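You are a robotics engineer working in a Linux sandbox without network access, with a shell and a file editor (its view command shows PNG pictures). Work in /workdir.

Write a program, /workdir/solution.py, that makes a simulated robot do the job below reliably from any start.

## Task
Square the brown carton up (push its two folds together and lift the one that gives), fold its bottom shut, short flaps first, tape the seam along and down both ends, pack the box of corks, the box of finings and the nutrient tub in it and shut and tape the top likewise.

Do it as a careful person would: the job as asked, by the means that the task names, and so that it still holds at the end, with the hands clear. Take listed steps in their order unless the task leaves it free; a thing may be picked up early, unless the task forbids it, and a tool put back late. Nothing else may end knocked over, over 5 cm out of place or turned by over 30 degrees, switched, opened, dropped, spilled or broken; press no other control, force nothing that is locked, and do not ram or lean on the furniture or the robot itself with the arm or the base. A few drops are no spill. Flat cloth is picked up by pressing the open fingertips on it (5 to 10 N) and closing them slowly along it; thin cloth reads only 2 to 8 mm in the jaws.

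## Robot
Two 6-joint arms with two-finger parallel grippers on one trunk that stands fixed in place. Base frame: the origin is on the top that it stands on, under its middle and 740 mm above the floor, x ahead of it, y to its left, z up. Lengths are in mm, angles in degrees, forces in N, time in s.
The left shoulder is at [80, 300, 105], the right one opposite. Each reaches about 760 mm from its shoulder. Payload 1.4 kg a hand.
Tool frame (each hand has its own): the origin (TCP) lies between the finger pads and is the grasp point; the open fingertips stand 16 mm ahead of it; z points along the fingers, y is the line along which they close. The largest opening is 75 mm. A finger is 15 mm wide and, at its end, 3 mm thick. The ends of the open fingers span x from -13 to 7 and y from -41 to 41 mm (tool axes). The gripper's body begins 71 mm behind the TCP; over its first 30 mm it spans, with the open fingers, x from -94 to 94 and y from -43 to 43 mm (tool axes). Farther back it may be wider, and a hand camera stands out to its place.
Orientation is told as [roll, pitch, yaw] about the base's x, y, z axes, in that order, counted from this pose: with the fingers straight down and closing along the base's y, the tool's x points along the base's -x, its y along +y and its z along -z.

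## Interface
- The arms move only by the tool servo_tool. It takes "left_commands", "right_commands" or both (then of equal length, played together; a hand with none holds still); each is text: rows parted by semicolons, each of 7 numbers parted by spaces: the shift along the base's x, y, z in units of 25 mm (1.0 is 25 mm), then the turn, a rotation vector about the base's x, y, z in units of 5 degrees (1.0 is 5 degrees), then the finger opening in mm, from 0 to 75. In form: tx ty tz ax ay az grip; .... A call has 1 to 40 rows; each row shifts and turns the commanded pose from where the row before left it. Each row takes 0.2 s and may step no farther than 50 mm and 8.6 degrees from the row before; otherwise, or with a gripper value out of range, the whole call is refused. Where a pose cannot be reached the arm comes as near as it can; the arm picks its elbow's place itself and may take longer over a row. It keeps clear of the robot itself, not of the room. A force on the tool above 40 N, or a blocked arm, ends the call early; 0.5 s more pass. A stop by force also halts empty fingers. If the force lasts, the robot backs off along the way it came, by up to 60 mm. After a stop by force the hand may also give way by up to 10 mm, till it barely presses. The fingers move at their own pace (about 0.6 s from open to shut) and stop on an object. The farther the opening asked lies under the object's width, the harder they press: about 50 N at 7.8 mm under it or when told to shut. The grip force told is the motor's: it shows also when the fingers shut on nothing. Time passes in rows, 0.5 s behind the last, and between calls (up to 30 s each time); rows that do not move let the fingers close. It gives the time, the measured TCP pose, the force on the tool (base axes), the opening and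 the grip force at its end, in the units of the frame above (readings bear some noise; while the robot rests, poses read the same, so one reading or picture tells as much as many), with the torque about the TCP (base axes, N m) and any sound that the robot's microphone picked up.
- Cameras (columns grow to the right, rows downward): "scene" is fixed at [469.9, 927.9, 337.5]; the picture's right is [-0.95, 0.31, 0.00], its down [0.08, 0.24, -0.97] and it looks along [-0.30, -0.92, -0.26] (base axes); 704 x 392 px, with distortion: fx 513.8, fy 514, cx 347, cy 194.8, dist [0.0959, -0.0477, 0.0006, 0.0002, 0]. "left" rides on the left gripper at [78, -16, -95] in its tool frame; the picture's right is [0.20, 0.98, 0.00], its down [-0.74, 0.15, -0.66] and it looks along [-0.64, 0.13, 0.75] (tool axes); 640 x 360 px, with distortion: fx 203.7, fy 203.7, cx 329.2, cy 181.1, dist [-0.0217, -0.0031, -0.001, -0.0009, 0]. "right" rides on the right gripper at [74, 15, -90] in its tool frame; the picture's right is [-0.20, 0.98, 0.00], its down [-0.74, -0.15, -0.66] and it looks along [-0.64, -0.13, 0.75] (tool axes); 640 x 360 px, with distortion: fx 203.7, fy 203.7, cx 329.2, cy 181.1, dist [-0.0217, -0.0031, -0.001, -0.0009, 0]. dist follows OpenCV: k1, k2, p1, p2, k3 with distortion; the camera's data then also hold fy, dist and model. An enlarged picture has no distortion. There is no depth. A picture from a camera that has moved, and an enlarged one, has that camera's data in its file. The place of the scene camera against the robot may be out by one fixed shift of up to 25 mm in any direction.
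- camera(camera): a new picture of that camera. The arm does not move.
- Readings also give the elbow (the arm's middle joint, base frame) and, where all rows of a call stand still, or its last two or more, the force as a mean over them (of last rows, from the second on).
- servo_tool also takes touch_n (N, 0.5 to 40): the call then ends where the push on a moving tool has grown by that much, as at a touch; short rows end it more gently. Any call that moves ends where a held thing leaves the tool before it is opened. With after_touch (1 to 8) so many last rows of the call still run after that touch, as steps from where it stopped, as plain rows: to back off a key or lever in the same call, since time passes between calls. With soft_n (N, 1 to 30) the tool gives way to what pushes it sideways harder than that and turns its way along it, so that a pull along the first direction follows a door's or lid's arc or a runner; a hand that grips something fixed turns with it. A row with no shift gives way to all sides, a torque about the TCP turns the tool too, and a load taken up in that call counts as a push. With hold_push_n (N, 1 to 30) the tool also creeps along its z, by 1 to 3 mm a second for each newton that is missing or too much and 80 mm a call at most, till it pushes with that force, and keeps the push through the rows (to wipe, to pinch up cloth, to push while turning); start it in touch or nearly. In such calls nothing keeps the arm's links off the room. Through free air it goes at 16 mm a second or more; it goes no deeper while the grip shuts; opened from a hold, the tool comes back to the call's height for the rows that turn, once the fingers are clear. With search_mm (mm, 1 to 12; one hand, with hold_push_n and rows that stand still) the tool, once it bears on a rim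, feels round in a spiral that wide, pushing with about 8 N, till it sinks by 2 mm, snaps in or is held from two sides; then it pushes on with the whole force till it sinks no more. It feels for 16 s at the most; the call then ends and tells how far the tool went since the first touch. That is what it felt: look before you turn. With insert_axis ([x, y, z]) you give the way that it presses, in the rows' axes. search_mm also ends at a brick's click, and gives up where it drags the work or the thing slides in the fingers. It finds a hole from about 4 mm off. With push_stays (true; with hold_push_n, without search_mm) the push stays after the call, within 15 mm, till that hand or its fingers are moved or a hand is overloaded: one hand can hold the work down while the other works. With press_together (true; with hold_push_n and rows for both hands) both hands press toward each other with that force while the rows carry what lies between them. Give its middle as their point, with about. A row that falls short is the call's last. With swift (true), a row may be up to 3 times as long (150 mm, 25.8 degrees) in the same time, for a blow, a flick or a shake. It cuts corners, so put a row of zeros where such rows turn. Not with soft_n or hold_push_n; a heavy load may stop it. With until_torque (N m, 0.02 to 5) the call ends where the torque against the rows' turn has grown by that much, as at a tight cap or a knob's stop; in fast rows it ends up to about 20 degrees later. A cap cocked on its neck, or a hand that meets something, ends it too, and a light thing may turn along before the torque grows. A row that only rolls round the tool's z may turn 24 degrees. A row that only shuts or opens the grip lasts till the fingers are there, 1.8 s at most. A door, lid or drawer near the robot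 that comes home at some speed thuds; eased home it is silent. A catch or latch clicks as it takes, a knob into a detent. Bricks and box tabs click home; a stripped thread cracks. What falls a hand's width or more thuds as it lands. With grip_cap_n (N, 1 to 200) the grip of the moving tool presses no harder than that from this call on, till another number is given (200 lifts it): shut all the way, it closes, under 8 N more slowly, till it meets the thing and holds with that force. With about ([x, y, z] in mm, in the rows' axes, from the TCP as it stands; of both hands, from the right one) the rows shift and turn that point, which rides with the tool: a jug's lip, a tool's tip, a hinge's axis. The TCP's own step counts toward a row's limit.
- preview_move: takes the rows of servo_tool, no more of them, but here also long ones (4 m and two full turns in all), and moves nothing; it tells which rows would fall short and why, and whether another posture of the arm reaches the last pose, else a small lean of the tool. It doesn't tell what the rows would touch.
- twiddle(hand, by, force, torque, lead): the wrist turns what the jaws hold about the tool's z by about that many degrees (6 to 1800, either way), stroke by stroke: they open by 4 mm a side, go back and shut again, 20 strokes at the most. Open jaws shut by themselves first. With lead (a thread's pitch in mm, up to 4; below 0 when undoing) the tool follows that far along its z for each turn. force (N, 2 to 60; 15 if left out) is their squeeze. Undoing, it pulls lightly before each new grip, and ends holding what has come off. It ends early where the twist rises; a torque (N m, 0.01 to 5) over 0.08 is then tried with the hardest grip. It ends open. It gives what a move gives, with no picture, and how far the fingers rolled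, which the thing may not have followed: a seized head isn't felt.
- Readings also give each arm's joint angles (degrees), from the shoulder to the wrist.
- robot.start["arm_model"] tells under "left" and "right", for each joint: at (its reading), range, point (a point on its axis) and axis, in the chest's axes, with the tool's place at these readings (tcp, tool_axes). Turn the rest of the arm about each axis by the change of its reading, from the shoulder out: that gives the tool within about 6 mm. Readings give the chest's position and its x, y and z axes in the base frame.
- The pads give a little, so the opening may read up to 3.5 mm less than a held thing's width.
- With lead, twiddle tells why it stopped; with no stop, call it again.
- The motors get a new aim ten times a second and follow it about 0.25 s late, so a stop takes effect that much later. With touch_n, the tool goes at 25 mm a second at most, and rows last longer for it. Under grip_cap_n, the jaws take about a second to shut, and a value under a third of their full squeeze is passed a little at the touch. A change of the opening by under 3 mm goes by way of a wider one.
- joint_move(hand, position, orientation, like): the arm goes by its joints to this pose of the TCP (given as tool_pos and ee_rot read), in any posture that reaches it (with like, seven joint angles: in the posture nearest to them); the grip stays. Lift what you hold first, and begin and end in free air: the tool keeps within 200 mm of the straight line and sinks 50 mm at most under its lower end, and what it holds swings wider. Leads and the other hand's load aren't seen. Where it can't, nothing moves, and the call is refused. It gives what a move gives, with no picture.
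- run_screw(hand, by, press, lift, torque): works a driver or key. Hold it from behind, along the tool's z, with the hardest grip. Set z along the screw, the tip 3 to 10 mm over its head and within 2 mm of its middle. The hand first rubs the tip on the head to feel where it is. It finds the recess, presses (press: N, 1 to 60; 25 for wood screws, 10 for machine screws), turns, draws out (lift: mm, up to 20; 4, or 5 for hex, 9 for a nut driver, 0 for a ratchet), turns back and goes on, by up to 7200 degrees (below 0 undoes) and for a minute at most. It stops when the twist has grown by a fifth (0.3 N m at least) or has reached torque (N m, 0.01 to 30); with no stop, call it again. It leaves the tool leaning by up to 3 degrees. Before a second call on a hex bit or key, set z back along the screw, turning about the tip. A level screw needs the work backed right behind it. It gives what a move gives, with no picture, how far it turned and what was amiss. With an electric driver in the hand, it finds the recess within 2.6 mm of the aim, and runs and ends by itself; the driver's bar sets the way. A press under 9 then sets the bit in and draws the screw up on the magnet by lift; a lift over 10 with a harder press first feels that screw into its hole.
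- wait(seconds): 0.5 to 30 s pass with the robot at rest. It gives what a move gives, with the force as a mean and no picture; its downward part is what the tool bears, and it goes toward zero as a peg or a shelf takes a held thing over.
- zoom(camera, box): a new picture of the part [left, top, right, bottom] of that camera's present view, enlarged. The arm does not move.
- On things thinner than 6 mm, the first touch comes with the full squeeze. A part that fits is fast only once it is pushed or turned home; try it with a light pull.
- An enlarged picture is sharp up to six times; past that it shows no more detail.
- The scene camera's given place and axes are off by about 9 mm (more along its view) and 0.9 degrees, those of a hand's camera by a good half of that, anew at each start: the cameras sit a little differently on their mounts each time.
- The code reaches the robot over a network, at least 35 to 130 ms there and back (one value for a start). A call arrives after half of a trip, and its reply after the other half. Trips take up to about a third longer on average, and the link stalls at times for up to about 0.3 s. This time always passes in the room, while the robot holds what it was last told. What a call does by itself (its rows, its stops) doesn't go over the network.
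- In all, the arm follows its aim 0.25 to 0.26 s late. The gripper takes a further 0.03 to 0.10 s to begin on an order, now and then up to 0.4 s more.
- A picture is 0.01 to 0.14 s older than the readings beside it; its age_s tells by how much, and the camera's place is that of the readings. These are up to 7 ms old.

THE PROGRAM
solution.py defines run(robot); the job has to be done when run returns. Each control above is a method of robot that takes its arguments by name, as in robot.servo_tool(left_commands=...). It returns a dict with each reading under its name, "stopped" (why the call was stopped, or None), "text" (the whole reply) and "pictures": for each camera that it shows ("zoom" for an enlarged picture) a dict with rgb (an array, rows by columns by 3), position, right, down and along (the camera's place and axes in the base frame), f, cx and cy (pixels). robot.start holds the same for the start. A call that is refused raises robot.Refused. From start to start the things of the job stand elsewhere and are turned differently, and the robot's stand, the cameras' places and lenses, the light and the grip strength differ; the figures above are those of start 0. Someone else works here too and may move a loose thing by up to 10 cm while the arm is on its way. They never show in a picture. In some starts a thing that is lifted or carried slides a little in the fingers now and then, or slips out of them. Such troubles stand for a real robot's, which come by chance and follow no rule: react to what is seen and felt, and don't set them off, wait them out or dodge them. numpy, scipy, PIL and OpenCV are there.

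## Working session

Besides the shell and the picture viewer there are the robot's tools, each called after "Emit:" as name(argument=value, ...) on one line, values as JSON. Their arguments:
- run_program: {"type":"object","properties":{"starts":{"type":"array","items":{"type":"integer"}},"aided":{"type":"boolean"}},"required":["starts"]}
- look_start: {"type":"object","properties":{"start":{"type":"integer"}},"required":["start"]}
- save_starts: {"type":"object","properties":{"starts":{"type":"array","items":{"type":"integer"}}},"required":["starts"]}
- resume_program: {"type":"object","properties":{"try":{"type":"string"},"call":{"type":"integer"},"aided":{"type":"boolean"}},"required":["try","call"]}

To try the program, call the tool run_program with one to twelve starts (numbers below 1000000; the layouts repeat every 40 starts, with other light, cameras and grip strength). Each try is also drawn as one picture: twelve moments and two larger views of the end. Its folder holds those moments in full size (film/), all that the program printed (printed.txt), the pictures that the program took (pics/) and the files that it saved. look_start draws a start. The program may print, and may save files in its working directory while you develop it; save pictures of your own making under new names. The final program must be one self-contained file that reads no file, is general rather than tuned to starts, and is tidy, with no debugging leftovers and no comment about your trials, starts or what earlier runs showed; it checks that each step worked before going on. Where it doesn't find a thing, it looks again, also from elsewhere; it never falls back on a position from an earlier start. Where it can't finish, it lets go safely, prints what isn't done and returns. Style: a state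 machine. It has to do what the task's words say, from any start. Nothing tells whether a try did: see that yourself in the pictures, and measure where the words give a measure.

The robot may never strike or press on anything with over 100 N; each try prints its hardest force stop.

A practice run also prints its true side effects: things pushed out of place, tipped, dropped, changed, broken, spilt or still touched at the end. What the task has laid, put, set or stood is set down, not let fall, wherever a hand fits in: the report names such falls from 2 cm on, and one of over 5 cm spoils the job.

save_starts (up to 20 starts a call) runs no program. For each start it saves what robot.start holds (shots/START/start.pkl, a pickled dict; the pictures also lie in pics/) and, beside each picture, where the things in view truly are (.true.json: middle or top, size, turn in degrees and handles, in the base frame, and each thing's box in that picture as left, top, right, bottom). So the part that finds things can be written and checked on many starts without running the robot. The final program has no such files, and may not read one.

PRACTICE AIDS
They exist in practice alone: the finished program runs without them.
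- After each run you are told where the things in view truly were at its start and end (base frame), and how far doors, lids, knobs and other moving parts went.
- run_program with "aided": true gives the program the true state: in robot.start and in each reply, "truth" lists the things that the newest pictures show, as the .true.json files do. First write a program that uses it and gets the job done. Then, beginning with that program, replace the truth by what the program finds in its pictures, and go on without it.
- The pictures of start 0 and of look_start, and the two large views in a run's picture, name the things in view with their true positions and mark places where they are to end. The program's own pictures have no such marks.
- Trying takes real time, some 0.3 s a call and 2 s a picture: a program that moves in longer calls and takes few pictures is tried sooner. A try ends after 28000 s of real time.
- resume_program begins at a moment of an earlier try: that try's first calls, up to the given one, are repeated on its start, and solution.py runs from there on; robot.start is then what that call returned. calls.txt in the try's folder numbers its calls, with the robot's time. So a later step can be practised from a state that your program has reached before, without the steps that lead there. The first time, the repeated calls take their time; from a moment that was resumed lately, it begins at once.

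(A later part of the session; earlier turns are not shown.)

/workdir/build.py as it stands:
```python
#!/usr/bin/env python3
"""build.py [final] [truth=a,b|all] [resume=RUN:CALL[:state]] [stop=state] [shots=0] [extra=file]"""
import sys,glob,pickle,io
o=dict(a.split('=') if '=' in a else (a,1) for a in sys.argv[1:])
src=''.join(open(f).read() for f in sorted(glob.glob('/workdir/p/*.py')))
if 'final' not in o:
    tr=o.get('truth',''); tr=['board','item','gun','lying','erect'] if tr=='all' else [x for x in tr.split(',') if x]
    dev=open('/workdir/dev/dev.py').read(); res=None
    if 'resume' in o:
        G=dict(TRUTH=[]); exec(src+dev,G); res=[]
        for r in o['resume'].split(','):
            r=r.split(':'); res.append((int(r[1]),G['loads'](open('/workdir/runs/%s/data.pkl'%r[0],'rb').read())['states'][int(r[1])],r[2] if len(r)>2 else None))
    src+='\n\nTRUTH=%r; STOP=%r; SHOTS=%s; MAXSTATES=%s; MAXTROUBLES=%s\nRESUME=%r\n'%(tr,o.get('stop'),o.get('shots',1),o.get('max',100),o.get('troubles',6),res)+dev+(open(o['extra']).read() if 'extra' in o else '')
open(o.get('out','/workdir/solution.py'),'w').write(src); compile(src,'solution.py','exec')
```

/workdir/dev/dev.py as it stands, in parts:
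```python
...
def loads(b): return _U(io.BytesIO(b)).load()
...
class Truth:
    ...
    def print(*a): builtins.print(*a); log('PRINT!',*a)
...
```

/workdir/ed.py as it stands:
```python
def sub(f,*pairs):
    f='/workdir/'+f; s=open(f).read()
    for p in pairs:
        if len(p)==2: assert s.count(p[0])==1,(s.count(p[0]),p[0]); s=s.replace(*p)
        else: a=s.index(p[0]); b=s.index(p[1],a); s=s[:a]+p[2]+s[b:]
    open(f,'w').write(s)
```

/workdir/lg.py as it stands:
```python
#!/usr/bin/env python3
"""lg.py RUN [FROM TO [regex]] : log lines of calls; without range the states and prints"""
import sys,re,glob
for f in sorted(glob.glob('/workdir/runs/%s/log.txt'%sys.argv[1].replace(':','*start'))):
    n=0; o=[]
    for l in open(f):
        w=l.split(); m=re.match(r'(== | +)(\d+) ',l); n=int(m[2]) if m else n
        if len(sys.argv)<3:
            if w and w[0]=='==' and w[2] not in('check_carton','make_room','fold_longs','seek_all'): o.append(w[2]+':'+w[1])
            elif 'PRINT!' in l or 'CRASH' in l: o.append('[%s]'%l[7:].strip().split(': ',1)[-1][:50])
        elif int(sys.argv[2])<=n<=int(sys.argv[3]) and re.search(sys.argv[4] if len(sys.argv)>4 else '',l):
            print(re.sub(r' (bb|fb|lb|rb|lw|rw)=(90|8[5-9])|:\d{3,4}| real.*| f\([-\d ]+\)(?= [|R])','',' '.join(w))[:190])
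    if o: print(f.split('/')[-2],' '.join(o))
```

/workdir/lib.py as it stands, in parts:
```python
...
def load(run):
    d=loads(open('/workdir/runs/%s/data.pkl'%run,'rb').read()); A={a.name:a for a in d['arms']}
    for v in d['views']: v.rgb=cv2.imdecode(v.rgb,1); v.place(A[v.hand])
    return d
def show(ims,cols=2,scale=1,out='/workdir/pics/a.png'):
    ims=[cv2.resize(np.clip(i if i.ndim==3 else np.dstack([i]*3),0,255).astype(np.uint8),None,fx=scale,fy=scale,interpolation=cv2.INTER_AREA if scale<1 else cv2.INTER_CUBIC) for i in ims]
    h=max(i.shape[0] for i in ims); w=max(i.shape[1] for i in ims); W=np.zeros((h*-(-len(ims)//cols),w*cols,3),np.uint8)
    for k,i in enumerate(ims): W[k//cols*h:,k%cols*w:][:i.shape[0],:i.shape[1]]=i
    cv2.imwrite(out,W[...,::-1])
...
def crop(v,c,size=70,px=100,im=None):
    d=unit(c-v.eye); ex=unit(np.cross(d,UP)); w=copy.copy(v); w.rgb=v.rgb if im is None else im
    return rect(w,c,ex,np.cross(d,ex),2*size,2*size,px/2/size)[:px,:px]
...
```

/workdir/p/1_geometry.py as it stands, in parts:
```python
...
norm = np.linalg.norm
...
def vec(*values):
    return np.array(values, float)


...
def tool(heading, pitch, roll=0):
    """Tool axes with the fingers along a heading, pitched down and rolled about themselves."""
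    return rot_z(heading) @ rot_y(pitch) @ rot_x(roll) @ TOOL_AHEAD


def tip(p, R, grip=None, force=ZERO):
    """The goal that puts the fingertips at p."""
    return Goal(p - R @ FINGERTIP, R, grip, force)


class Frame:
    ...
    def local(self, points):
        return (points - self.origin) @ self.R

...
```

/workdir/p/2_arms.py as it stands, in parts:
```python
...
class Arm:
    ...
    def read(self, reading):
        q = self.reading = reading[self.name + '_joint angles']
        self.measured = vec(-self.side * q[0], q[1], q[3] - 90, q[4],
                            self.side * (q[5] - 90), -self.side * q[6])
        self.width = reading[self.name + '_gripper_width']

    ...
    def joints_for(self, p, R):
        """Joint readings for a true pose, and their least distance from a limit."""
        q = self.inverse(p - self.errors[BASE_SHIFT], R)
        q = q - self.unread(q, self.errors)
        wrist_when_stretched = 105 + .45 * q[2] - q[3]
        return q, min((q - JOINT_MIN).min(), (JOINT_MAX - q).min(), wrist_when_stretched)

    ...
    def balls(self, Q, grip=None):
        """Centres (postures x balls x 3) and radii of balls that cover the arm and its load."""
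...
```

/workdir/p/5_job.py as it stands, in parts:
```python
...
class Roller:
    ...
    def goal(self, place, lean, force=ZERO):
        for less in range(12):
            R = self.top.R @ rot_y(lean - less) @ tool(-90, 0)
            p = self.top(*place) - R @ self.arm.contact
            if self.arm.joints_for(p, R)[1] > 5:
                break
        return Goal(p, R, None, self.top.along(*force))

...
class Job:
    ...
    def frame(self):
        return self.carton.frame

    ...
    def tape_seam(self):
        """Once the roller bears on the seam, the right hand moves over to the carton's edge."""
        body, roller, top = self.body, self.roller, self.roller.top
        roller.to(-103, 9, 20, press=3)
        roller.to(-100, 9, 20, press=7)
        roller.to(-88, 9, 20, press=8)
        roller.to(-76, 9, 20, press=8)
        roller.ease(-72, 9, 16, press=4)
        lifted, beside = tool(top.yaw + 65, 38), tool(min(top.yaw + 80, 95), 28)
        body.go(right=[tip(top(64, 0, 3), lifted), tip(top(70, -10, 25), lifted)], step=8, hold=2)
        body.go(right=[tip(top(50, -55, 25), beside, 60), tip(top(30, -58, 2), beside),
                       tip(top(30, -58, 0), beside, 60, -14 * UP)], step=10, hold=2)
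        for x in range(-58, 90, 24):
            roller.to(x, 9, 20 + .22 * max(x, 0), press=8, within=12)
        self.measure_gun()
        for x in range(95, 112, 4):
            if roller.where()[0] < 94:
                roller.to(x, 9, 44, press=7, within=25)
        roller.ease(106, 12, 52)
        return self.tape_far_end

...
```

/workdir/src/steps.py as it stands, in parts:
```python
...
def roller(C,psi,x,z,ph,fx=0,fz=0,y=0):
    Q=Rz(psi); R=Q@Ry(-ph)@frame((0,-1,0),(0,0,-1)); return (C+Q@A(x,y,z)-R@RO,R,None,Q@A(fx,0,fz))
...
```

View /workdir/pics/a.png

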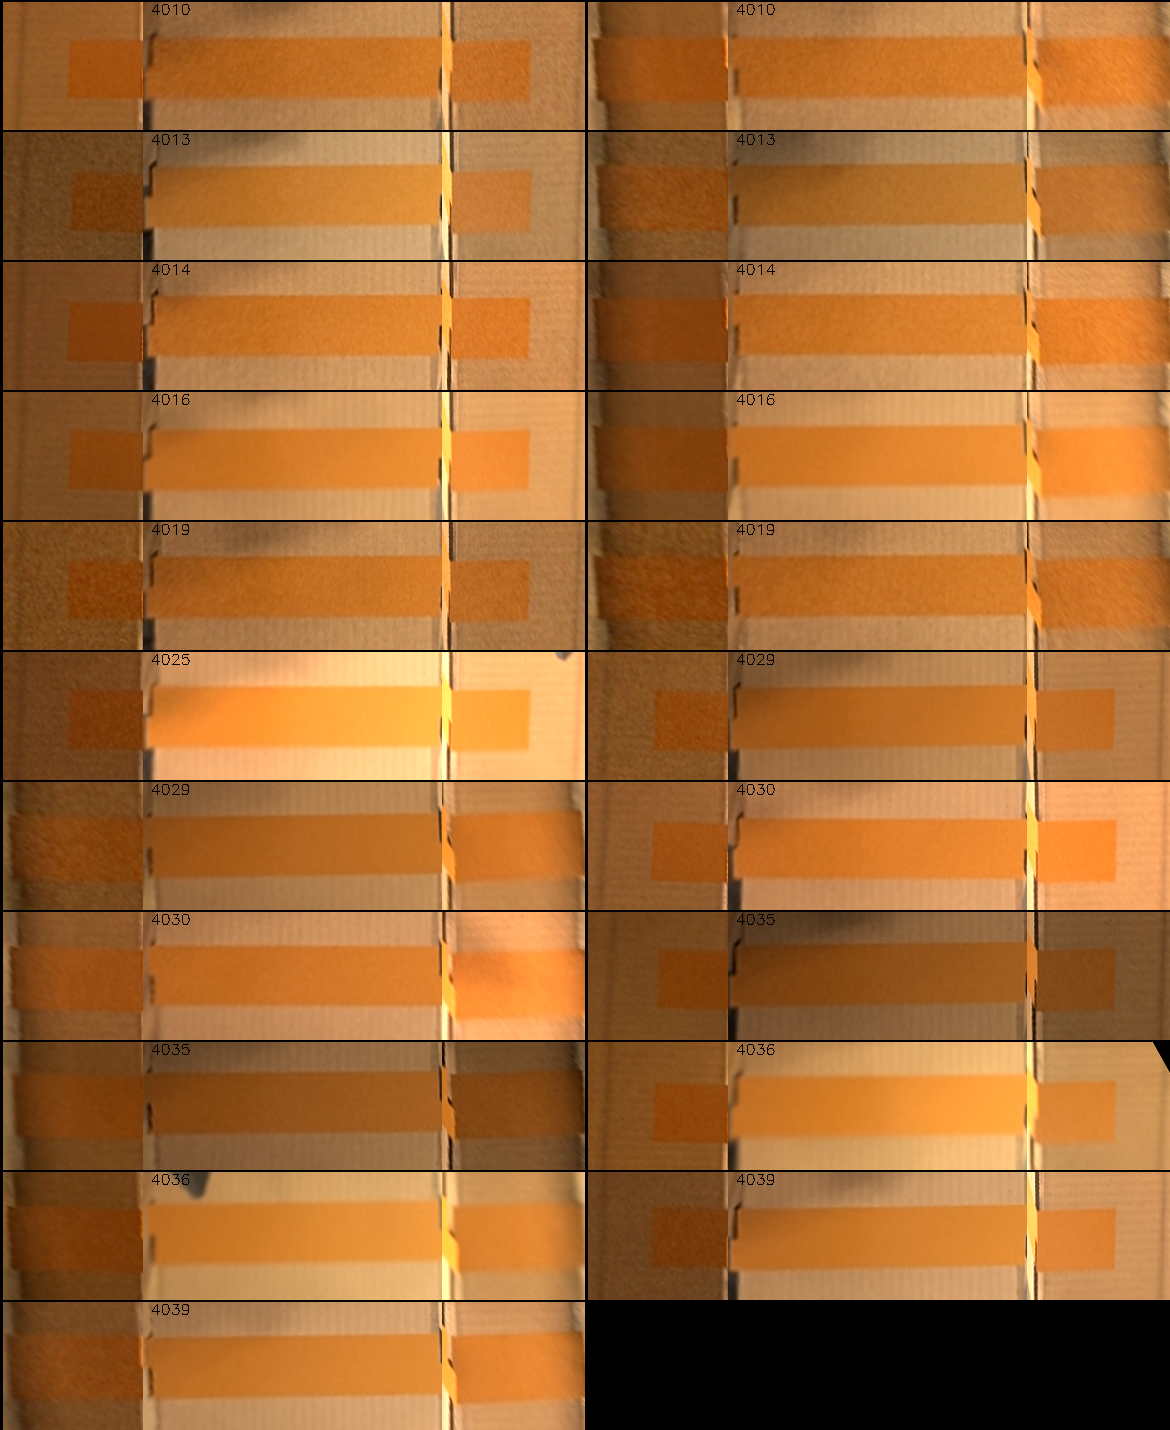

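```bash
cd /workdir && sed -n '/^class Roller/,/^class Job/p' p/5_job.py; for s in 4016 4013; do a=$(grep -m1 "== .* tape_near_end" runs/071_start$s/log.txt | awk '{print $2}');  b=$(grep -m1 "== .* tape_seam" runs/071_start$s/log.txt | awk '{print $2}'); ./lg.py 071:$s $((a+12)) $((b+2)) | cut -c1-150; done
```

```text
class Roller:
    """Steers the roller of the held tape gun in the frame of the shut carton's top."""

    def __init__(self, body, top):
        self.body, self.arm, self.top = body, body.left, top
        self.trim = ZERO

    def goal(self, place, lean, force=ZERO):
        for less in range(12):
            R = self.top.R @ rot_y(lean - less) @ tool(-90, 0)
            p = self.top(*place) - R @ self.arm.contact
            if self.arm.joints_for(p, R)[1] > 5:
                break
        return Goal(p, R, None, self.top.along(*force))

    def where(self):
        return self.top.local(self.arm.where(self.arm.contact))

    def to(self, x, z, lean, push=0, press=0, within=8):
        """Goes to a point of the seam's plane, and makes up for drag where it exerts no force.

        A push away from the robot would slide the carton, so the right hand meets it.
        """
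        against = self.top.along(-.4 * max(push, 0), 0, self.body.right.force[2])
        free = vec(abs(push) < 1.5, 1, press < 1.5)
        for _ in range(4):
            self.body.go(self.goal(vec(x, 0, z) + self.trim, lean, vec(push, 0, -press)),
                         Goal(force=against) if norm(against - self.body.right.force) > .1 else None, step=5)
            miss = vec(x, 0, z) - self.where()
            self.trim = np.clip(self.trim + np.clip(.6 * miss * free, -7, 7), -20, 20)
            if np.abs(miss * free).max() < within:
                break
        if (np.abs(miss) > (32, 25, 30)).any():
            raise Trouble('the roller of the tape gun does not follow the carton')
        return self.where()

    def ease(self, x, z, lean, press=0):
        """Takes the force off, and with it what has been added to make up for drag."""
        self.trim = self.trim * (0, 1, 0)
        self.body.go(left=self.goal(vec(x, 0, z) + self.trim, lean, -press * UP), step=5)

    def find_wall(self, expected, touch):
        """Shifts the frame after a carton that has been felt off its place."""
        self.top = Frame(self.top(touch[0] - expected, 0, 0), self.top.yaw)


class Job:
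317 tape_near_end L(198 20 184) e(-3 1 -3) r(0 0 0) w21.9 F(2 0 0) R(390 64 190) e(6 1 -9) r(-1 -1 0) w75.0 F(-1 0 -21) | bb=77 C(316 55 138) y13
318 tape_near_end L(197 17 194) e(1 -3 0) r(0 0 0) w21.9 F(1 0 0) R(389 64 190) e(5 1 -10) r(-1 -1 0) w75.0 F(-1 0 -21) | bb=77 C(316 55 138) y13
319 tape_near_end L(198 24 215) e(3 1 3) r(0 -1 0) w21.9 R(390 65 190) e(6 2 -9) r(-1 -1 0) w75.0 F(0 0 -21) | bb=77 C(316 55 138) y13
320 tape_near_end L(195 25 205) e(1 2 -4) r(1 0 0) w21.9 | bb=77 C(316 55 138) y13
321 tape_near_end L(196 23 211) e(1 1 -1) r(0 0 0) w21.9 | bb=77 C(316 55 138) y12
322 tape_near_end L(201 25 217) e(-3 1 2) r(0 0 -1) w21.9 | bb=77 C(316 55 138) y12
323 tape_near_end L(204 26 219) e(-13 -1 7) r(-1 1 -2) w21.9 | bb=77 C(316 55 138) y12
324 tape_near_end L(204 27 218) e(-19 -2 9) r(-1 2 -3) w21.9 | bb=78 C(315 55 138) y13
325 tape_near_end L(201 28 212) e(-30 -1 6) r(-1 4 -4) w21.9 | bb=78 C(315 55 138) y12
326 tape_near_end L(201 28 207) e(-35 -1 0) r(0 5 -4) w21.9 | bb=78 C(315 55 138) y12
327 tape_near_end L(197 17 212) e(1 0 -1) r(0 0 0) w21.9 | bb=78 C(315 55 138) y12
328 tape_near_end L(197 18 219) e(-1 0 1) r(0 0 0) w21.9 | bb=78 C(315 55 138) y12
329 tape_near_end L(197 20 220) e(-1 -1 3) r(0 0 0) w21.9 | bb=78 C(315 55 138) y12
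330 tape_near_end L(205 25 221) e(-1 0 2) r(0 0 0) w21.9 | bb=78 C(315 55 138) y12
331 tape_near_end L(216 27 222) e(0 -1 3) r(-1 0 0) w21.9 | bb=78 C(315 55 138) y12
== 331 tape_seam t=656
332 tape_seam L(219 26 206) e(2 -3 7) r(-1 -1 -1) w21.9 F(0 0 -3) | C(315 55 138) y12 rip
333 tape_seam L(219 27 205) e(1 -4 6) r(-1 -1 -1) w21.9 F(0 0 -7) | C(315 55 138) y12
377 tape_near_end L(191 21 181) e(-6 3 -5) r(1 1 0) w21.8 F(2 0 0) R(386 59 190) e(4 -1 -9) r(-1 0 0) w75.0 F(-1 0 -21) | bb=75 C(312 50 138) y12 rip
378 tape_near_end L(192 15 198) e(1 -2 2) r(0 -1 0) w21.8 F(1 0 0) R(386 59 191) e(4 -1 -9) r(-1 0 0) w75.0 F(-1 0 -21) | bb=75 C(312 50 138) y12
379 tape_near_end L(192 20 211) e(1 0 0) r(0 -1 0) w21.8 R(386 60 191) e(4 0 -9) r(0 0 0) w75.0 F(0 0 -21) | bb=75 C(311 50 138) y12
380 tape_near_end L(193 22 212) e(-7 0 -2) r(0 1 -1) w21.8 | bb=75 C(311 50 138) y12
381 tape_near_end L(194 26 212) e(-20 1 -2) r(0 3 -2) w21.8 | bb=75 C(311 50 138) y12
382 tape_near_end L(194 25 210) e(-27 2 -4) r(1 4 -3) w21.8 | bb=75 C(311 50 138) y12
383 tape_near_end L(195 23 214) e(-34 1 -2) r(1 5 -3) w21.8 | bb=75 C(311 50 138) y12
384 tape_near_end L(196 24 214) e(-36 2 -2) r(1 5 -4) w21.8 | bb=75 C(311 50 138) y12
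385 tape_near_end L(189 11 213) e(-2 0 0) r(0 1 0) w21.8 | bb=75 C(311 50 138) y12
386 tape_near_end L(191 12 217) e(-3 1 -1) r(0 0 0) w21.8 | bb=75 C(311 50 138) y12
387 tape_near_end L(192 16 217) e(-3 -1 -1) r(0 1 0) w21.8 | bb=75 C(311 50 138) y12
388 tape_near_end L(191 19 217) e(-4 -1 -2) r(0 1 0) w21.8 | bb=75 C(311 50 138) y12
389 tape_near_end L(198 23 224) e(-6 0 1) r(0 1 -1) w21.8 | bb=75 C(311 50 138) y12
390 tape_near_end L(211 23 226) e(-3 -1 5) r(-1 0 -1) w21.8 | bb=75 C(311 50 138) y12
== 390 tape_seam t=748
391 tape_seam L(220 21 208) e(5 -5 10) r(-2 -3 -1) w21.8 F(0 0 -3) | ft=1 C(311 51 138) y12
392 tape_seam L(220 24 205) e(7 -5 7) r(-1 -3 0) w21.8 F(0 0 -7) | ft=1 C(311 51 138) y12 rip
```

```bash
cd /workdir && sed -n '/    def over_seam/,/    def tape_near_end/p' p/5_job.py; for f in runs/07[01]*/log.txt; do echo -n "$(echo $f | grep -o '[0-9]\{4\}'):"; awk '/== .* take_gun/{print "["} /== .* tape_near_end/||/== .* tape_seam/||/== .* check_shut/{print last} /tape_near_end:|hold_shut:|take_gun:|fetch_gun:/{ m=""; for(i=1;i<=NF;i++) if($i ~ /^(bb|fb|bt|ft)=[5-8]/) m=m" "$i; last=m";"}' $f | tr -d '\n'; echo -n "   "; done | fold -w 220; echo; a=$(grep -m1 "== .* hold_shut" runs/071_start4013/log.txt | awk '{print $2}'); ./lg.py 071:4013 $a 377 'R\(' | cut -c1-170
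```

```text
    def over_seam(self, height, force=0):
        """The goal that has a finger of the right hand over each long flap."""
        return tip(self.frame(64, 0, height), tool(self.frame.yaw + 65, 51), 75, -force * UP)

    def hold_shut(self):
        """The open right hand takes over both long flaps, and the left hand leaves."""
        body, left, right, carton = self.body, self.left, self.right, self.frame
        self.expect_arrival(body.arms, 25, 'the long flaps do not go down')
        self.long_flaps[self.carton.upper_side] = CREASED
        right.contact, x = PAD, carton.local(left.where())[0]
        body.go(right=[tip(carton(60, -45, 18), right.R), self.over_seam(22, 2), self.over_seam(8, 4),
                       self.over_seam(8, 13)], step=8, hold=1)
        body.go(left=[Goal(), tip(carton(x, 45, 25), left.R), tip(carton(x, 100, 75), left.R)], step=12)
        self.note_carton(self.carton._replace(flaps=SHUT))
        return self.check_shut

    def hold_again(self):
        """The right hand goes back onto flaps that have stayed down."""
        self.approach_carton(self.left.rest, self.over_seam(70))
        self.body.go(right=[self.over_seam(8, force) for force in (0, 4, 13)], step=8, hold=1)
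        return self.check_shut

    def check_shut(self):
        self.locate_carton([self.left])
        if min(self.carton.flaps.left, self.carton.flaps.right) < 68:
            raise Trouble('a long flap has sprung up again')
        self.note_carton(self.carton._replace(flaps=SHUT))
        self.tick_off(f'folding the {self.carton.upper_side} shut')
        return self.take_gun

    # ---- Taping ----

    def take_gun(self):
        self.fetch_gun()
        if self.left.contact[2] > 2:
            raise Trouble('the tape gun has slid toward the fingertips')
        self.roller = Roller(self.body, Frame(self.frame(0, 0, 3), self.frame.yaw))
        self.body.move(self.left, self.roller.goal(vec(-150, 0, 40), 12))
        return self.tape_near_end

    def tape_near_end(self):
3000: bb=86;[;[ bb=87; bb=89; bt=86;[ bt=87; bt=88;   3004: bb=85 ft=5;[ bb=86; bb=89; bt=86;[ bt=87; bt=88;   3007: bb=85;[ bb=85; bb=88; bt=85;[ bt=86; bt=88;   3009: bb=86;[ bb=87; bb=89; bt=87;[ bt=88; bt=89;   3011:
 bb=86 ft=5;[ bb=87; bb=88; bt=86;[ bt=87; bt=88;   3029: bb=72;[ bb=72; bb=73;   3030: bb=86;[ bb=86; bb=88; bt=86;[ bt=87; bt=88;   3031: bb=75;[ bb=75; bb=75; bb=86;[ bb=87; bb=88; bt=86;[ bt=87; bt=88;   3032: bb=86;
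[ bb=87; bb=88; bt=86;[ bt=87; bt=88;   3033: bb=71;[ bb=71; bb=71; bb=85;[ bb=86; bb=88; bt=85;[ bt=86; bt=88;   3037: bb=86;[ bb=87; bb=88; bt=86;[ bt=87; bt=88;   3038: bb=79;[ bb=79; bb=79; bb=87;[ bb=88; bb=89; bt=8
7;[ bt=88; bt=89;   4010: bb=86;[ bb=87; bb=88; bt=86;[ bt=87; bt=89;   4013: bb=75;[ bb=75; bb=75; bt=86;[ bt=87; bt=88;   4014: bb=87;[ bb=87; bb=89; bt=87;[ bt=88; bt=88;   4016: bb=77;[ bb=77; bb=78; bt=86;[ bt=86; b
t=87;   4019: bb=86;[ bb=87; bb=89; bt=86;[ bt=87; bt=88;   4025: bb=86;[ bb=87; bb=89;   4026:   4029: bb=86;[ bb=86; bb=88; bt=85;[ bt=86; bt=88;   4030: bb=85;[ bb=86; bb=87; bt=86;[ bt=87; bt=88;   4035: bb=85;[ bb=8
6; bb=88; bt=86;[ bt=86; bt=87;   4036: bb=86;[ bb=87; bb=89; bt=86;[ bt=87; bt=88;   4039: bb=87;[ bb=87; bb=89; bt=86;[ bt=88; bt=89;   
342 hold_shut R(391 59 196) e(8 -1 -4) r(0 -2 0) w75.0 F(0 0 -13) | bb=75 bt=2 C(316 49 138) y12
364 tape_near_end R(386 59 192) e(4 -1 -8) r(-1 0 0) w75.0 F(0 0 -21) | bb=75 C(312 49 138) y12
369 tape_near_end L(188 20 131) e(-3 1 -7) r(1 0 -1) w21.8 F(1 0 0) R(385 59 191) e(3 -1 -8) r(-1 0 0) w75.0 F(-1 0 -21) | bb=75 C(311 50 138) y12
370 tape_near_end L(191 19 138) e(-5 -1 -3) r(0 0 -2) w21.8 F(3 1 0) R(385 59 191) e(3 -1 -9) r(-1 0 0) w75.0 F(-1 0 -21) | bb=75 C(311 50 138) y12
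371 tape_near_end L(195 20 138) e(-2 -1 -2) r(0 0 -1) w21.8 F(6 1 0) R(385 59 191) e(3 -1 -9) r(-1 0 0) w75.0 F(-3 -1 -21) | bb=75 C(311 50 138) y12
377 tape_near_end L(191 21 181) e(-6 3 -5) r(1 1 0) w21.8 F(2 0 0) R(386 59 190) e(4 -1 -9) r(-1 0 0) w75.0 F(-1 0 -21) | bb=75 C(312 50 138) y12 rip
```

```bash
cd /workdir && cat > t1.py <<'E'
exec(open('lib.py').read())
o=[]
for run in ('071_start4013','071_start4010','070_start3033'):
    d=load(run); V=[v for v in d['views'] if v.state=='check_shut'][:2]
    o+=[crop(v,vec(370,55,200),95,380) for v in V]
show(o[::2]+o[1::2],3)
E
OMP_NUM_THREADS=1 python3 t1.py; sed -n '/    def on_long_flap/,/    def fold_top_longs/p' p/5_job.py;  for r in 071:4013 071:4010 070:3033 071:4014; do ./lg.py $r 200 400 'fold_bottom_longs|hold_shut' | grep -m1 -B2 -A2 "== .* hold_shut" | grep -v == | cut -c1-190; done
```

```text
    def on_long_flap(self, arm, x, angle, force=None, gap=0, radius=64):
        """The goal that has a hand push the long flap on its side when that is folded by an angle."""
        carton, rest = self.frame, np.clip(getattr(self.carton.flaps, arm.name) - 5, 0, 75)
        if force is None:
            force = np.clip(1 + .3 * (angle - rest), 0, 4 + .04 * angle)
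        angle = max(angle, rest)
        y = WIDTH / 2 - radius * sin(angle) + (4 + gap) * cos(angle)
        z = radius * cos(angle) + (8 + gap) * sin(angle)
        push = -force * carton.along(0, arm.side * cos(angle), sin(angle))
        if arm is self.left:
            return tip(carton(x, y + 3, z), tool(carton.yaw - 58, 21), 0, push)
        return tip(carton(x, -y - 26, z), tool(carton.yaw + 45, 33), 60, push)

    def fold_longs(self):
        if self.long_flaps[self.carton.upper_side] == UNCREASED:
            self.long_flaps[self.carton.upper_side] = ANY_FOLD
        return self.fold_top_longs if self.carton.upright else self.fold_bottom_longs

    def fold_bottom_longs(self):
        body, left, right = self.body, self.left, self.right

        def hands(angle, force=None, gap=0):
            return (self.on_long_flap(left, 30, angle, force, gap),
                    self.on_long_flap(right, 55, angle, force, gap))

        self.approach_carton(*hands(0, 0, 25))
        right.contact = vec(0, 31, 12)
        self.least_fold = 180       # should the long flaps catch, the short ones are bent again
        body.go_both([hands(angle) for angle in FOLDING[:5]], step=4)
        self.expect_arrival(body.arms, 22, 'the long flaps catch on the short ones')
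        body.go_both([hands(angle) for angle in FOLDING[5:]] + [hands(90, 9)], step=4, hold=1)
        body.wait(3)
        body.go(left=tip(self.frame(15, 45, 8), left.R, 0, -9 * UP), step=8, hold=1)
        return self.hold_shut

    def fold_top_longs(self):
339 fold_bottom_longs L(343 70 195) e(-1 -1 -3) r(0 1 0) w0.0 F(0 0 -9) R(355 39 195) e(1 0 -4) r(0 0 0) w59.8 F(0 0 -9) | bt=1 C(316 47 138) y12
341 fold_bottom_longs L(322 98 192) e(-1 0 -6) r(1 1 0) w0.0 F(0 0 -9) | C(316 47 138) y12
342 hold_shut R(391 59 196) e(8 -1 -4) r(0 -2 0) w75.0 F(0 0 -13) | bb=75 bt=2 C(316 49 138) y12
343 hold_shut L(312 151 266) e(1 0 1) r(0 -1 1) w0.0 | bb=75 bt=2 C(315 49 138) y12
271 fold_bottom_longs L(340 75 194) e(-1 3 -4) r(1 1 0) w0.0 F(0 0 -9) R(353 40 194) e(2 0 -5) r(-1 0 0) w59.8 F(0 0 -9) | C(314 52 138) y12
273 fold_bottom_longs L(319 100 193) e(-2 1 -5) r(1 1 0) w0.0 F(0 0 -9) | C(314 52 138) y12
274 hold_shut R(386 61 194) e(6 -1 -5) r(-1 -2 0) w74.9 F(0 0 -13) | ft=3 C(313 56 138) y12
275 hold_shut L(309 152 269) e(1 0 4) r(0 0 0) w0.0 | ft=3 C(313 56 138) y12
272 fold_bottom_longs L(343 72 195) e(-1 0 -3) r(1 1 0) w0.0 F(0 0 -9) R(355 42 196) e(1 2 -3) r(0 0 0) w59.9 F(0 0 -9) | C(316 50 138) y12
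274 fold_bottom_longs L(322 99 196) e(-1 -1 -2) r(0 1 0) w0.0 F(0 0 -9) | C(316 50 138) y12
275 hold_shut R(391 65 196) e(9 3 -3) r(0 -2 0) w74.8 F(0 0 -13) | bb=71 bt=2 C(315 52 138) y12
276 hold_shut L(313 152 268) e(3 -1 3) r(0 0 0) w0.0 | bb=71 bt=2 C(315 52 138) y12
297 fold_bottom_longs L(338 74 193) e(-2 0 -5) r(0 1 0) w0.0 F(0 0 -9) R(349 40 193) e(-1 -2 -6) r(-1 1 0) w60.3 F(0 0 -9) | C(315 51 138) y12
299 fold_bottom_longs L(315 101 192) e(-3 1 -6) r(1 1 0) w0.0 F(0 0 -9) | C(315 51 138) y12
300 hold_shut R(381 61 193) e(3 -3 -6) r(-1 -1 0) w74.9 F(0 0 -13) | ft=3 C(314 56 138) y12
301 hold_shut L(305 153 266) e(1 0 1) r(0 0 0) w0.0 | ft=3 C(314 56 138) y12
```

View /workdir/pics/a.png

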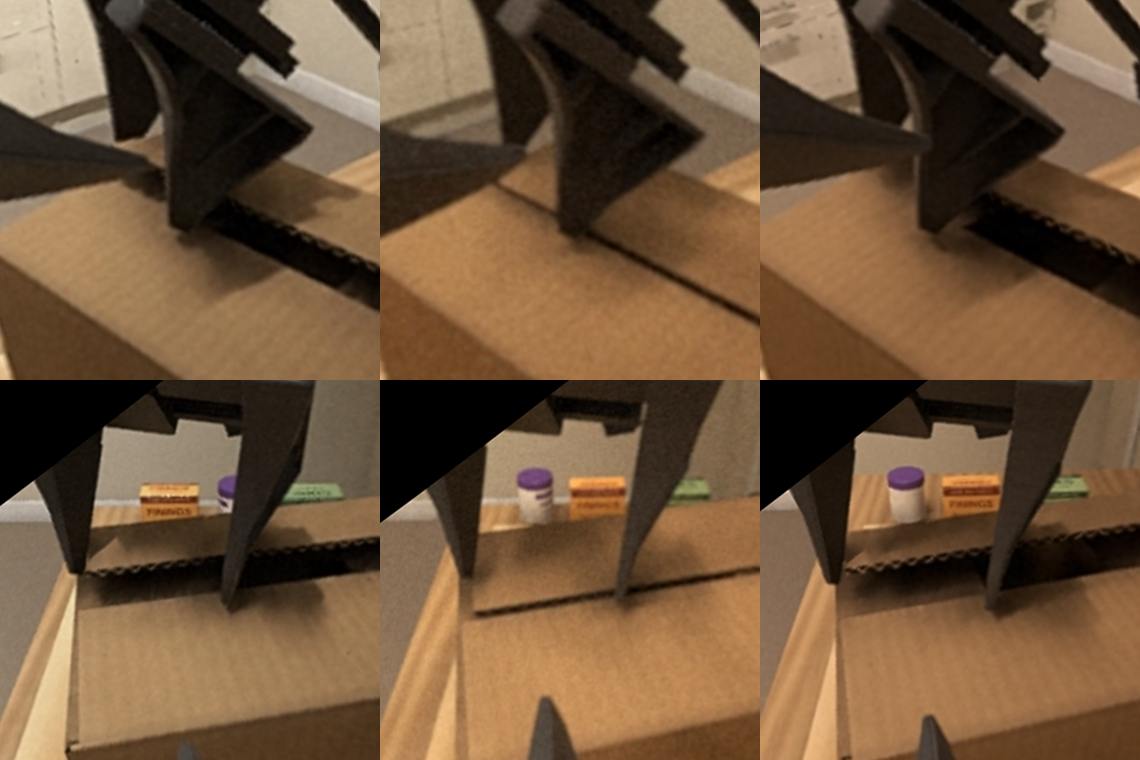

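```bash
cd /workdir; a=$(grep -m1 "== .* tape_seam" runs/071_start4010/log.txt | awk '{print $2}'); ./lg.py 071:4010 $((a-2)) $((a+9)) | cut -c1-170; cat > t6.py <<'E'
exec(open('lib.py').read())
d=loads(open('runs/071_start4010/data.pkl','rb').read())
k=[n for n in sorted(d['states']) if loads(d['states'][n])[1]=='tape_seam'][3]
job=loads(d['states'][k])[0]; L,R=job.left,job.right
for rx,rz,lean in ((-104,21,20),(-76,9,20),(-72,9,16)):
  g=job.roller.goal(vec(rx,0,rz),lean); X,r=L.balls(L.joints_for(g.p,g.R)[0],22); o=[]
  for x,grip,yaw in ((70,75,65),(64,75,65),(56,75,65),(58,66,65),(58,66,58)):
    h=tip(job.frame(x,0,3),tool(job.frame.yaw+yaw,51)); Z,s=R.balls(R.joints_for(h.p,h.R)[0],grip)
    D_=norm(X[0][:,None]-Z[0],axis=-1)-r[:,None]-s; i,j=np.unravel_index(D_.argmin(),D_.shape); o.append('%d(%d,%d)'%(D_.min(),i,j))
  print(rx,o,job.frame.local(X[0][i]).round(),job.frame.local(Z[0][j]).round())
E
OMP_NUM_THREADS=1 python3 t6.py
```

```text
313 tape_near_end L(192 26 213) e(0 0 2) r(0 0 0) w21.8 R(384 62 190) e(4 0 -9) r(-1 0 0) w74.7 F(0 0 -21) | ft=2 C(311 58 138) y12
314 tape_near_end L(199 28 213) e(-2 1 0) r(0 0 0) w21.8 | ft=2 C(311 58 138) y12
315 tape_near_end L(210 29 214) e(-1 -1 2) r(0 0 0) w21.8 | ft=2 C(311 58 138) y12
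== 315 tape_seam t=605
316 tape_seam L(214 29 205) e(1 -2 6) r(-1 -1 -1) w21.8 F(0 0 -3) | ft=2 C(311 58 138) y12 rip
317 tape_seam L(215 30 204) e(0 -2 5) r(-1 -1 -1) w21.8 F(0 0 -7) | ft=2 C(311 58 138) y12
318 tape_seam L(221 34 204) e(-6 -2 4) r(-1 0 -1) w21.8 F(0 0 -8) | ft=2 C(311 58 138) y12
319 tape_seam L(231 37 204) e(-10 -2 4) r(0 1 -2) w21.8 F(0 0 -8) | ft=2 C(311 58 138) y12 rip
320 tape_seam L(241 37 205) e(-1 -1 4) r(-1 0 -1) w21.8 F(0 0 -4) | ft=2 C(311 59 138) y12
321 tape_seam R(382 59 216) e(0 0 -3) r(0 0 0) w74.8 | ft=2 C(311 58 138) y12 rip
322 tape_seam R(355 1 193) e(1 -1 -1) r(0 1 -1) w59.8 F(0 0 -14) | ft=2 C(311 58 138) y12
323 tape_seam L(250 40 204) e(-6 -1 3) r(0 0 -1) w21.8 F(0 0 -8) | ft=1 C(311 58 138) y12
324 tape_seam L(271 46 204) e(-11 -1 3) r(0 1 -2) w21.8 F(0 0 -8) | ft=1 C(311 58 138) y12 rip NEAR!4
-104 ['52(44,8)', '50(44,8)', '42(42,22)', '47(44,8)', '42(44,8)'] [-55.  -1. 253.] [-24. -92. 236.]
-76 ['30(42,22)', '24(42,22)', '16(42,22)', '21(42,22)', '19(42,22)'] [-75.  -3.  57.] [-6. -8. 74.]
-72 ['29(42,22)', '23(42,22)', '15(42,22)', '20(42,22)', '18(42,22)'] [-74.  -4.  57.] [-6. -8. 74.]
```

```bash
cd /workdir && sed -n '/    def fold_top_longs/,/    def over_seam/p' p/5_job.py; sed -n '/    def check_carton/,/    def drag/p' p/5_job.py; grep -h "hold_shut:.* R(" runs/071*/log.txt | grep -o "e([^)]*)" | tr '\n' ' '; grep -h "hold_shut:\|fold_top_longs:\|fold_bottom_longs:" runs/071*/log.txt | grep -o "NEAR![-0-9]*" | sort | uniq -c | tr '\n' ' '
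```

```text
    def fold_top_longs(self):
        """The left flap goes first and holds the near one down; each hand steadies the carton in turn."""
        body, left, right, carton = self.body, self.left, self.right, self.frame
        body.move(left, self.on_long_flap(left, -25, 0, 0, 25))
        body.go(left=[self.on_long_flap(left, -25, angle, radius=64 - .15 * angle) for angle in FOLDING]
                + [self.on_long_flap(left, -25, 90, 10, radius=50)], step=4, hold=1)
        self.expect_arrival([left], 25, 'the left flap does not go down')
        body.wait(1.5)
        if right.force.any():
            body.go(right=[Goal(), tip(carton(-80, -22, 25), right.R), tip(carton(-135, -40, 40), right.R)],
                    step=12)
        right.contact = vec(0, 31, 12)
        body.move(right, self.on_long_flap(right, -3, 0, 0, 25))
        pushes = [self.on_long_flap(right, -3, angle) for angle in FOLDING] + [self.on_long_flap(right, -3, 90, 9)]
        body.go([Goal(force=goal.force * (-1, -1, 0) - 8 * UP) for goal in pushes], pushes, step=4, hold=1)
        body.wait(5)
        return self.hold_shut

    def over_seam(self, height, force=0):
    def check_carton(self):
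        self.locate_carton(self.body.arms)
        frame, opening, flaps = self.carton
        if opening < 10 and not frame.near(SQUARING, 14, 4):
            return self.drag
        if opening < 78:
            return self.square_up
        self.tick_off('squaring the carton up')
        if self.carton.lies:
            return self.stand_up
        if min(flaps.left, flaps.right) > 68:
            return self.check_tape
        if max(flaps.left, flaps.right) > 30:
            return self.fold_longs
        if self.carton.upright:
            place, state = PACKING, self.pack if self.items else self.fold_top_shorts
        elif min(flaps.near, flaps.far) < self.least_fold:
            place, state = CROSSWISE, self.fold_bottom_shorts
        else:
            place, state = LENGTHWISE, self.fold_longs
        if frame.near(place, 22, 8):
            return state
        self.note_carton(self.carton, self.carton._replace(frame=place))
        return self.slide_carton

    # ---- Squaring the carton up ----

    def drag(self):
e(6 -1 -5) e(5 -5 -6) e(8 -1 -4) e(4 -7 -4) e(3 -3 -6) e(3 -7 -6) e(10 2 -5) e(6 -7 -5) e(5 -2 -5) e(5 -4 -6) e(5 -2 -5) e(5 -2 -5) e(3 -5 -5) e(7 0 -5) e(5 -7 -5) e(4 0 -6) e(2 -6 -7) e(4 -1 -5) e(3 -7 -6) e(5 0 -6) e(3 -4 -6) 
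```

```bash
cd /workdir && python3 - <<'E'
from ed import sub
sub('p/5_job.py',("return tip(self.frame(64, 0, height)","return tip(self.frame(55, 3, height)"),
("tip(carton(60, -45, 18), right.R)","tip(carton(55, -45, 18), right.R)"),
("tip(self.frame(15, 45, 8), left.R","tip(self.frame(7, 48, 8), left.R"),
("[tip(top(64, 0, 3), lifted), tip(top(70, -10, 25), lifted)]","[tip(top(59, 0, 3), lifted), tip(top(70, -10, 25), lifted)]"))
E
./build.py; for s in 9 26 35; do OMP_NUM_THREADS=1 python3 dry.py $s 1 2>&1 | tail -3; done
```

```text
The job is done.
9 calls 379 check_gun 
The job is done.
26 calls 387 check_gun push_clear:1631 HIT!r box of finings -19
The job is done.
35 calls 392 check_gun 
```

Emit:
run_program(starts=[4026,4001,4003,4005,4008,4012,4015,4017,4020,4027,4028,4034], aided=true)

```text
start 4026: the program ran to its end; ended at 1233 s after 635 calls; force stops 0; side effects: none; picture: runs/072_start4026/film.png
truly, at the start (base frame, mm): brown carton middle [348.0, 120.0, 14.0], turned 88.0 degrees; box of corks middle [175.0, -180.0, 37.0], turned -135.0 degrees; brown carton inside top [393.0, 118.0, 91.0], turned 88.0 degrees; box of finings middle [93.0, -55.0, 18.0], turned -99.0 degrees; nutrient tub middle [320.0, -69.0, 44.0], turned 122.0 degrees; brown carton back wall middle [354.0, 270.0, 23.0], turned to 178.0 degrees (shut 90.0, open 0.0); brown carton back bottom flap middle [443.0, 266.0, 23.0], turned to 0.0 degrees (shut 90.0, open 0.0); packing board middle [331.0, 196.0, 6.0], turned 88.0 degrees; brown carton back top flap middle [265.0, 273.0, 23.0], turned to 0.0 degrees (shut 90.0, open 0.0); brown carton front bottom flap middle [437.0, 116.0, 14.0], turned to 0.0 degrees (shut 90.0, open 0.0); brown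 carton left bottom flap middle [431.0, 81.0, 20.0], turned to 0.0 degrees (shut 90.0, open 0.0); brown carton left wall middle [347.0, 85.0, 20.0], turned to 2.0 degrees (shut 90.0, open 0.0); red tape gun middle [340.0, 508.0, 41.0], turned -177.0 degrees; brown carton front top flap middle [259.0, 124.0, 14.0], turned to 0.0 degrees (shut 90.0, open 0.0); brown carton left top flap middle [262.0, 88.0, 20.0], turned to 0.0 degrees (shut 90.0, open 0.0)
truly, at the end (base frame, mm): brown carton middle [301.0, 129.0, 64.0], turned 11.0 degrees; packing board middle [331.0, 196.0, 6.0], turned 88.0 degrees; brown carton front top flap middle [308.0, 91.0, 115.0], turned to 90.2 degrees (shut 90.0, open 0.0); red tape gun middle [338.0, 506.0, 41.0], turned -179.0 degrees; brown carton right top flap middle [391.0, 66.0, 111.0], turned to 90.5 degrees (shut 90.0, open 0.0); brown carton left top flap middle [245.0, 41.0, 111.0], turned to 90.0 degrees (shut 90.0, open 0.0); brown carton front bottom flap middle [308.0, 91.0, 14.0], turned to 90.0 degrees (shut 90.0, open 0.0); brown carton right wall middle [428.0, 74.0, 64.0], turned to 87.7 degrees (shut 90.0, open 0.0); brown carton back top flap middle [328.0, 16.0, 115.0], turned to 90.3 degrees (shut 90.0, open 0.0); brown carton back wall middle [335.0, -21.0, 64.0], turned to 92.3 degrees (shut 90.0, open 0.0); brown carton left wall middle [208.0, 33.0, 64.0], turned to 87.7 degrees (shut 90.0, open 0.0); brown carton back bottom flap middle [328.0, 16.0, 14.0], turned to 90.0 degrees (shut 90.0, open 0.0)
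truly, parts that move: brown carton back wall turns from 90 (shut) to 0 (open) degrees: 178 at the start, 45 to 178 on the way, 92.3 at the end; brown carton back bottom flap turns from 90 (shut) to 0 (open) degrees: 0 at the start, -1.3 to 90.3 on the way, 90 at the end; brown carton back top flap turns from 90 (shut) to 0 (open) degrees: 0 at the start, -1.5 to 90.3 on the way, 90.3 at the end; brown carton front bottom flap turns from 90 (shut) to 0 (open) degrees: 0 at the start, -0.3 to 90.4 on the way, 90 at the end; brown carton left bottom flap turns from 90 (shut) to 0 (open) degrees: 0 at the start, 0 to 148 on the way, 89.7 at the end; brown carton left wall turns from 90 (shut) to 0 (open) degrees: 2 at the start, 2 to 135 on the way, 87.7 at the end; brown carton front top flap turns from 90 (shut) to 0 (open) degrees: 0 at the start, -1.1 to 90.4 on the way, 90.2 at the end; brown carton left top flap turns from 90 (shut) to 0 (open) degrees: 0 at the start, -1.8 to 116.5 on the way, 90 at the end
The job is done.

start 4001: the program ran to its end; ended at 1383 s after 697 calls; force stops 0; side effects: none; picture: runs/072_start4001/film.png
truly, at the start (base frame, mm): brown carton middle [297.0, 96.0, 14.0], turned 96.0 degrees; box of corks middle [273.0, -126.0, 37.0], turned 155.0 degrees; brown carton inside top [341.0, 101.0, 91.0], turned 96.0 degrees; box of finings middle [447.0, -68.0, 40.0], turned 170.0 degrees; nutrient tub middle [385.0, -186.0, 44.0], turned -158.0 degrees; brown carton back bottom flap middle [370.0, 254.0, 23.0], turned to 0.0 degrees (shut 90.0, open 0.0); brown carton back wall middle [281.0, 245.0, 23.0], turned to 178.0 degrees (shut 90.0, open 0.0); packing board middle [303.0, 201.0, 6.0], turned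 90.0 degrees; brown carton front bottom flap middle [385.0, 105.0, 14.0], turned to 0.0 degrees (shut 90.0, open 0.0); brown carton back top flap middle [193.0, 236.0, 23.0], turned to 0.0 degrees (shut 90.0, open 0.0); brown carton left bottom flap middle [385.0, 70.0, 20.0], turned to 0.0 degrees (shut 90.0, open 0.0); red tape gun middle [300.0, 514.0, 41.0], turned -175.0 degrees; brown carton left wall middle [301.0, 61.0, 20.0], turned to 2.0 degrees (shut 90.0, open 0.0); brown carton front top flap middle [209.0, 87.0, 14.0], turned to 0.0 degrees (shut 90.0, open 0.0); brown carton left top flap middle [216.0, 52.0, 20.0], turned to 0.0 degrees (shut 90.0, open 0.0)
truly, at the end (base frame, mm): brown carton middle [300.0, 128.0, 64.0], turned 10.0 degrees; packing board middle [303.0, 202.0, 6.0], turned 90.0 degrees; brown carton front top flap middle [307.0, 90.0, 115.0], turned to 90.2 degrees (shut 90.0, open 0.0); red tape gun middle [299.0, 515.0, 41.0], turned -174.0 degrees; brown carton right top flap middle [389.0, 64.0, 111.0], turned to 90.0 degrees (shut 90.0, open 0.0); brown carton left top flap middle [243.0, 41.0, 111.0], turned to 90.0 degrees (shut 90.0, open 0.0); brown carton right wall middle [426.0, 72.0, 64.0], turned to 87.9 degrees (shut 90.0, open 0.0); brown carton back top flap middle [325.0, 15.0, 115.0], turned to 90.3 degrees (shut 90.0, open 0.0); brown carton back wall middle [332.0, -23.0, 64.0], turned to 92.1 degrees (shut 90.0, open 0.0); brown carton left wall middle [206.0, 33.0, 64.0], turned to 87.9 degrees (shut 90.0, open 0.0)
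truly, parts that move: brown carton back bottom flap turns from 90 (shut) to 0 (open) degrees: 0 at the start, -1.2 to 90.3 on the way, 90 at the end; brown carton back wall turns from 90 (shut) to 0 (open) degrees: 178 at the start, 45 to 178 on the way, 92.1 at the end; brown carton front bottom flap turns from 90 (shut) to 0 (open) degrees: 0 at the start, -0.3 to 90.4 on the way, 90 at the end; brown carton back top flap turns from 90 (shut) to 0 (open) degrees: 0 at the start, -1.4 to 90.3 on the way, 90.3 at the end; brown carton left bottom flap turns from 90 (shut) to 0 (open) degrees: 0 at the start, 0 to 148 on the way, 89.7 at the end; brown carton left wall turns from 90 (shut) to 0 (open) degrees: 2 at the start, 2 to 135 on the way, 87.9 at the end; brown carton front top flap turns from 90 (shut) to 0 (open) degrees: 0 at the start, -0.5 to 90.4 on the way, 90.2 at the end; brown carton left top flap turns from 90 (shut) to 0 (open) degrees: 0 at the start, -1.4 to 116 on the way, 90 at the end
pack: the box of corks does not seem to be where it was
The job is done.

start 4003: the program ran to its end; ended at 1281 s after 660 calls; force stops 0; side effects: none; picture: runs/072_start4003/film.png
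truly, at the start (base frame, mm): brown carton middle [282.0, -45.0, 14.0], turned 93.0 degrees; box of corks middle [243.0, -228.0, 37.0], turned 163.0 degrees; brown carton inside top [327.0, -43.0, 91.0], turned 93.0 degrees; box of finings middle [372.0, -369.0, 40.0], turned 73.0 degrees; nutrient tub middle [288.0, -348.0, 44.0], turned 116.0 degrees; red tape gun middle [321.0, 313.0, 41.0], turned -174.0 degrees; brown carton right bottom flap middle [358.0, 144.0, 16.0], turned to -0.0 degrees (shut 90.0, open 0.0); brown carton back bottom flap middle [363.0, 109.0, 23.0], turned to 0.0 degrees (shut 90.0, open 0.0); brown carton right wall middle [273.0, 140.0, 16.0], turned to 2.0 degrees (shut 90.0, open 0.0); brown carton back wall middle [275.0, 105.0, 23.0], turned to 178.0 degrees (shut 90.0, open 0.0); brown carton left bottom flap middle [369.0, -76.0, 20.0], turned to 0.0 degrees (shut 90.0, open 0.0); brown carton left wall middle [284.0, -80.0, 20.0], turned to 2.0 degrees (shut 90.0, open 0.0); brown carton front bottom flap middle [371.0, -41.0, 14.0], turned to 0.0 degrees (shut 90.0, open 0.0); brown carton back top flap middle [186.0, 101.0, 23.0], turned to 0.0 degrees (shut 90.0, open 0.0); brown carton left top flap middle [199.0, -84.0, 20.0], turned to 0.0 degrees (shut 90.0, open 0.0); packing board middle [328.0, 0.0, 6.0], turned 91.0 degrees
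truly, at the end (base frame, mm): brown carton middle [301.0, 124.0, 64.0], turned 10.0 degrees; red tape gun middle [306.0, 310.0, 41.0], turned -173.0 degrees; brown carton front top flap middle [307.0, 87.0, 115.0], turned to 90.2 degrees (shut 90.0, open 0.0); brown carton right top flap middle [389.0, 61.0, 111.0], turned to 90.0 degrees (shut 90.0, open 0.0); brown carton left top flap middle [243.0, 37.0, 111.0], turned to 89.9 degrees (shut 90.0, open 0.0); brown carton right wall middle [426.0, 69.0, 64.0], turned to 88.4 degrees (shut 90.0, open 0.0); brown carton back top flap middle [325.0, 11.0, 115.0], turned to 90.3 degrees (shut 90.0, open 0.0); brown carton back wall middle [332.0, -26.0, 64.0], turned to 91.6 degrees (shut 90.0, open 0.0); brown carton left wall middle [206.0, 29.0, 64.0], turned to 88.4 degrees (shut 90.0, open 0.0); packing board middle [328.0, 0.0, 6.0], turned 91.0 degrees
truly, parts that move: brown carton right bottom flap turns from 90 (shut) to 0 (open) degrees: -0 at the start, -0 to 144.3 on the way, 89.7 at the end; brown carton back bottom flap turns from 90 (shut) to 0 (open) degrees: 0 at the start, -1.2 to 90.4 on the way, 90 at the end; brown carton right wall turns from 90 (shut) to 0 (open) degrees: 2 at the start, 2 to 135 on the way, 88.4 at the end; brown carton back wall turns from 90 (shut) to 0 (open) degrees: 178 at the start, 45 to 178 on the way, 91.6 at the end; brown carton left bottom flap turns from 90 (shut) to 0 (open) degrees: 0 at the start, 0 to 148.4 on the way, 89.7 at the end; brown carton left wall turns from 90 (shut) to 0 (open) degrees: 2 at the start, 2 to 135 on the way, 88.4 at the end; brown carton front bottom flap turns from 90 (shut) to 0 (open) degrees: 0 at the start, 0 to 90.5 on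 the way, 90 at the end; brown carton back top flap turns from 90 (shut) to 0 (open) degrees: 0 at the start, 0 to 90.3 on the way, 90.3 at the end
The job is done.

start 4005: the program ran to its end; ended at 1240 s after 626 calls; force stops 0; side effects: none; picture: runs/072_start4005/film.png
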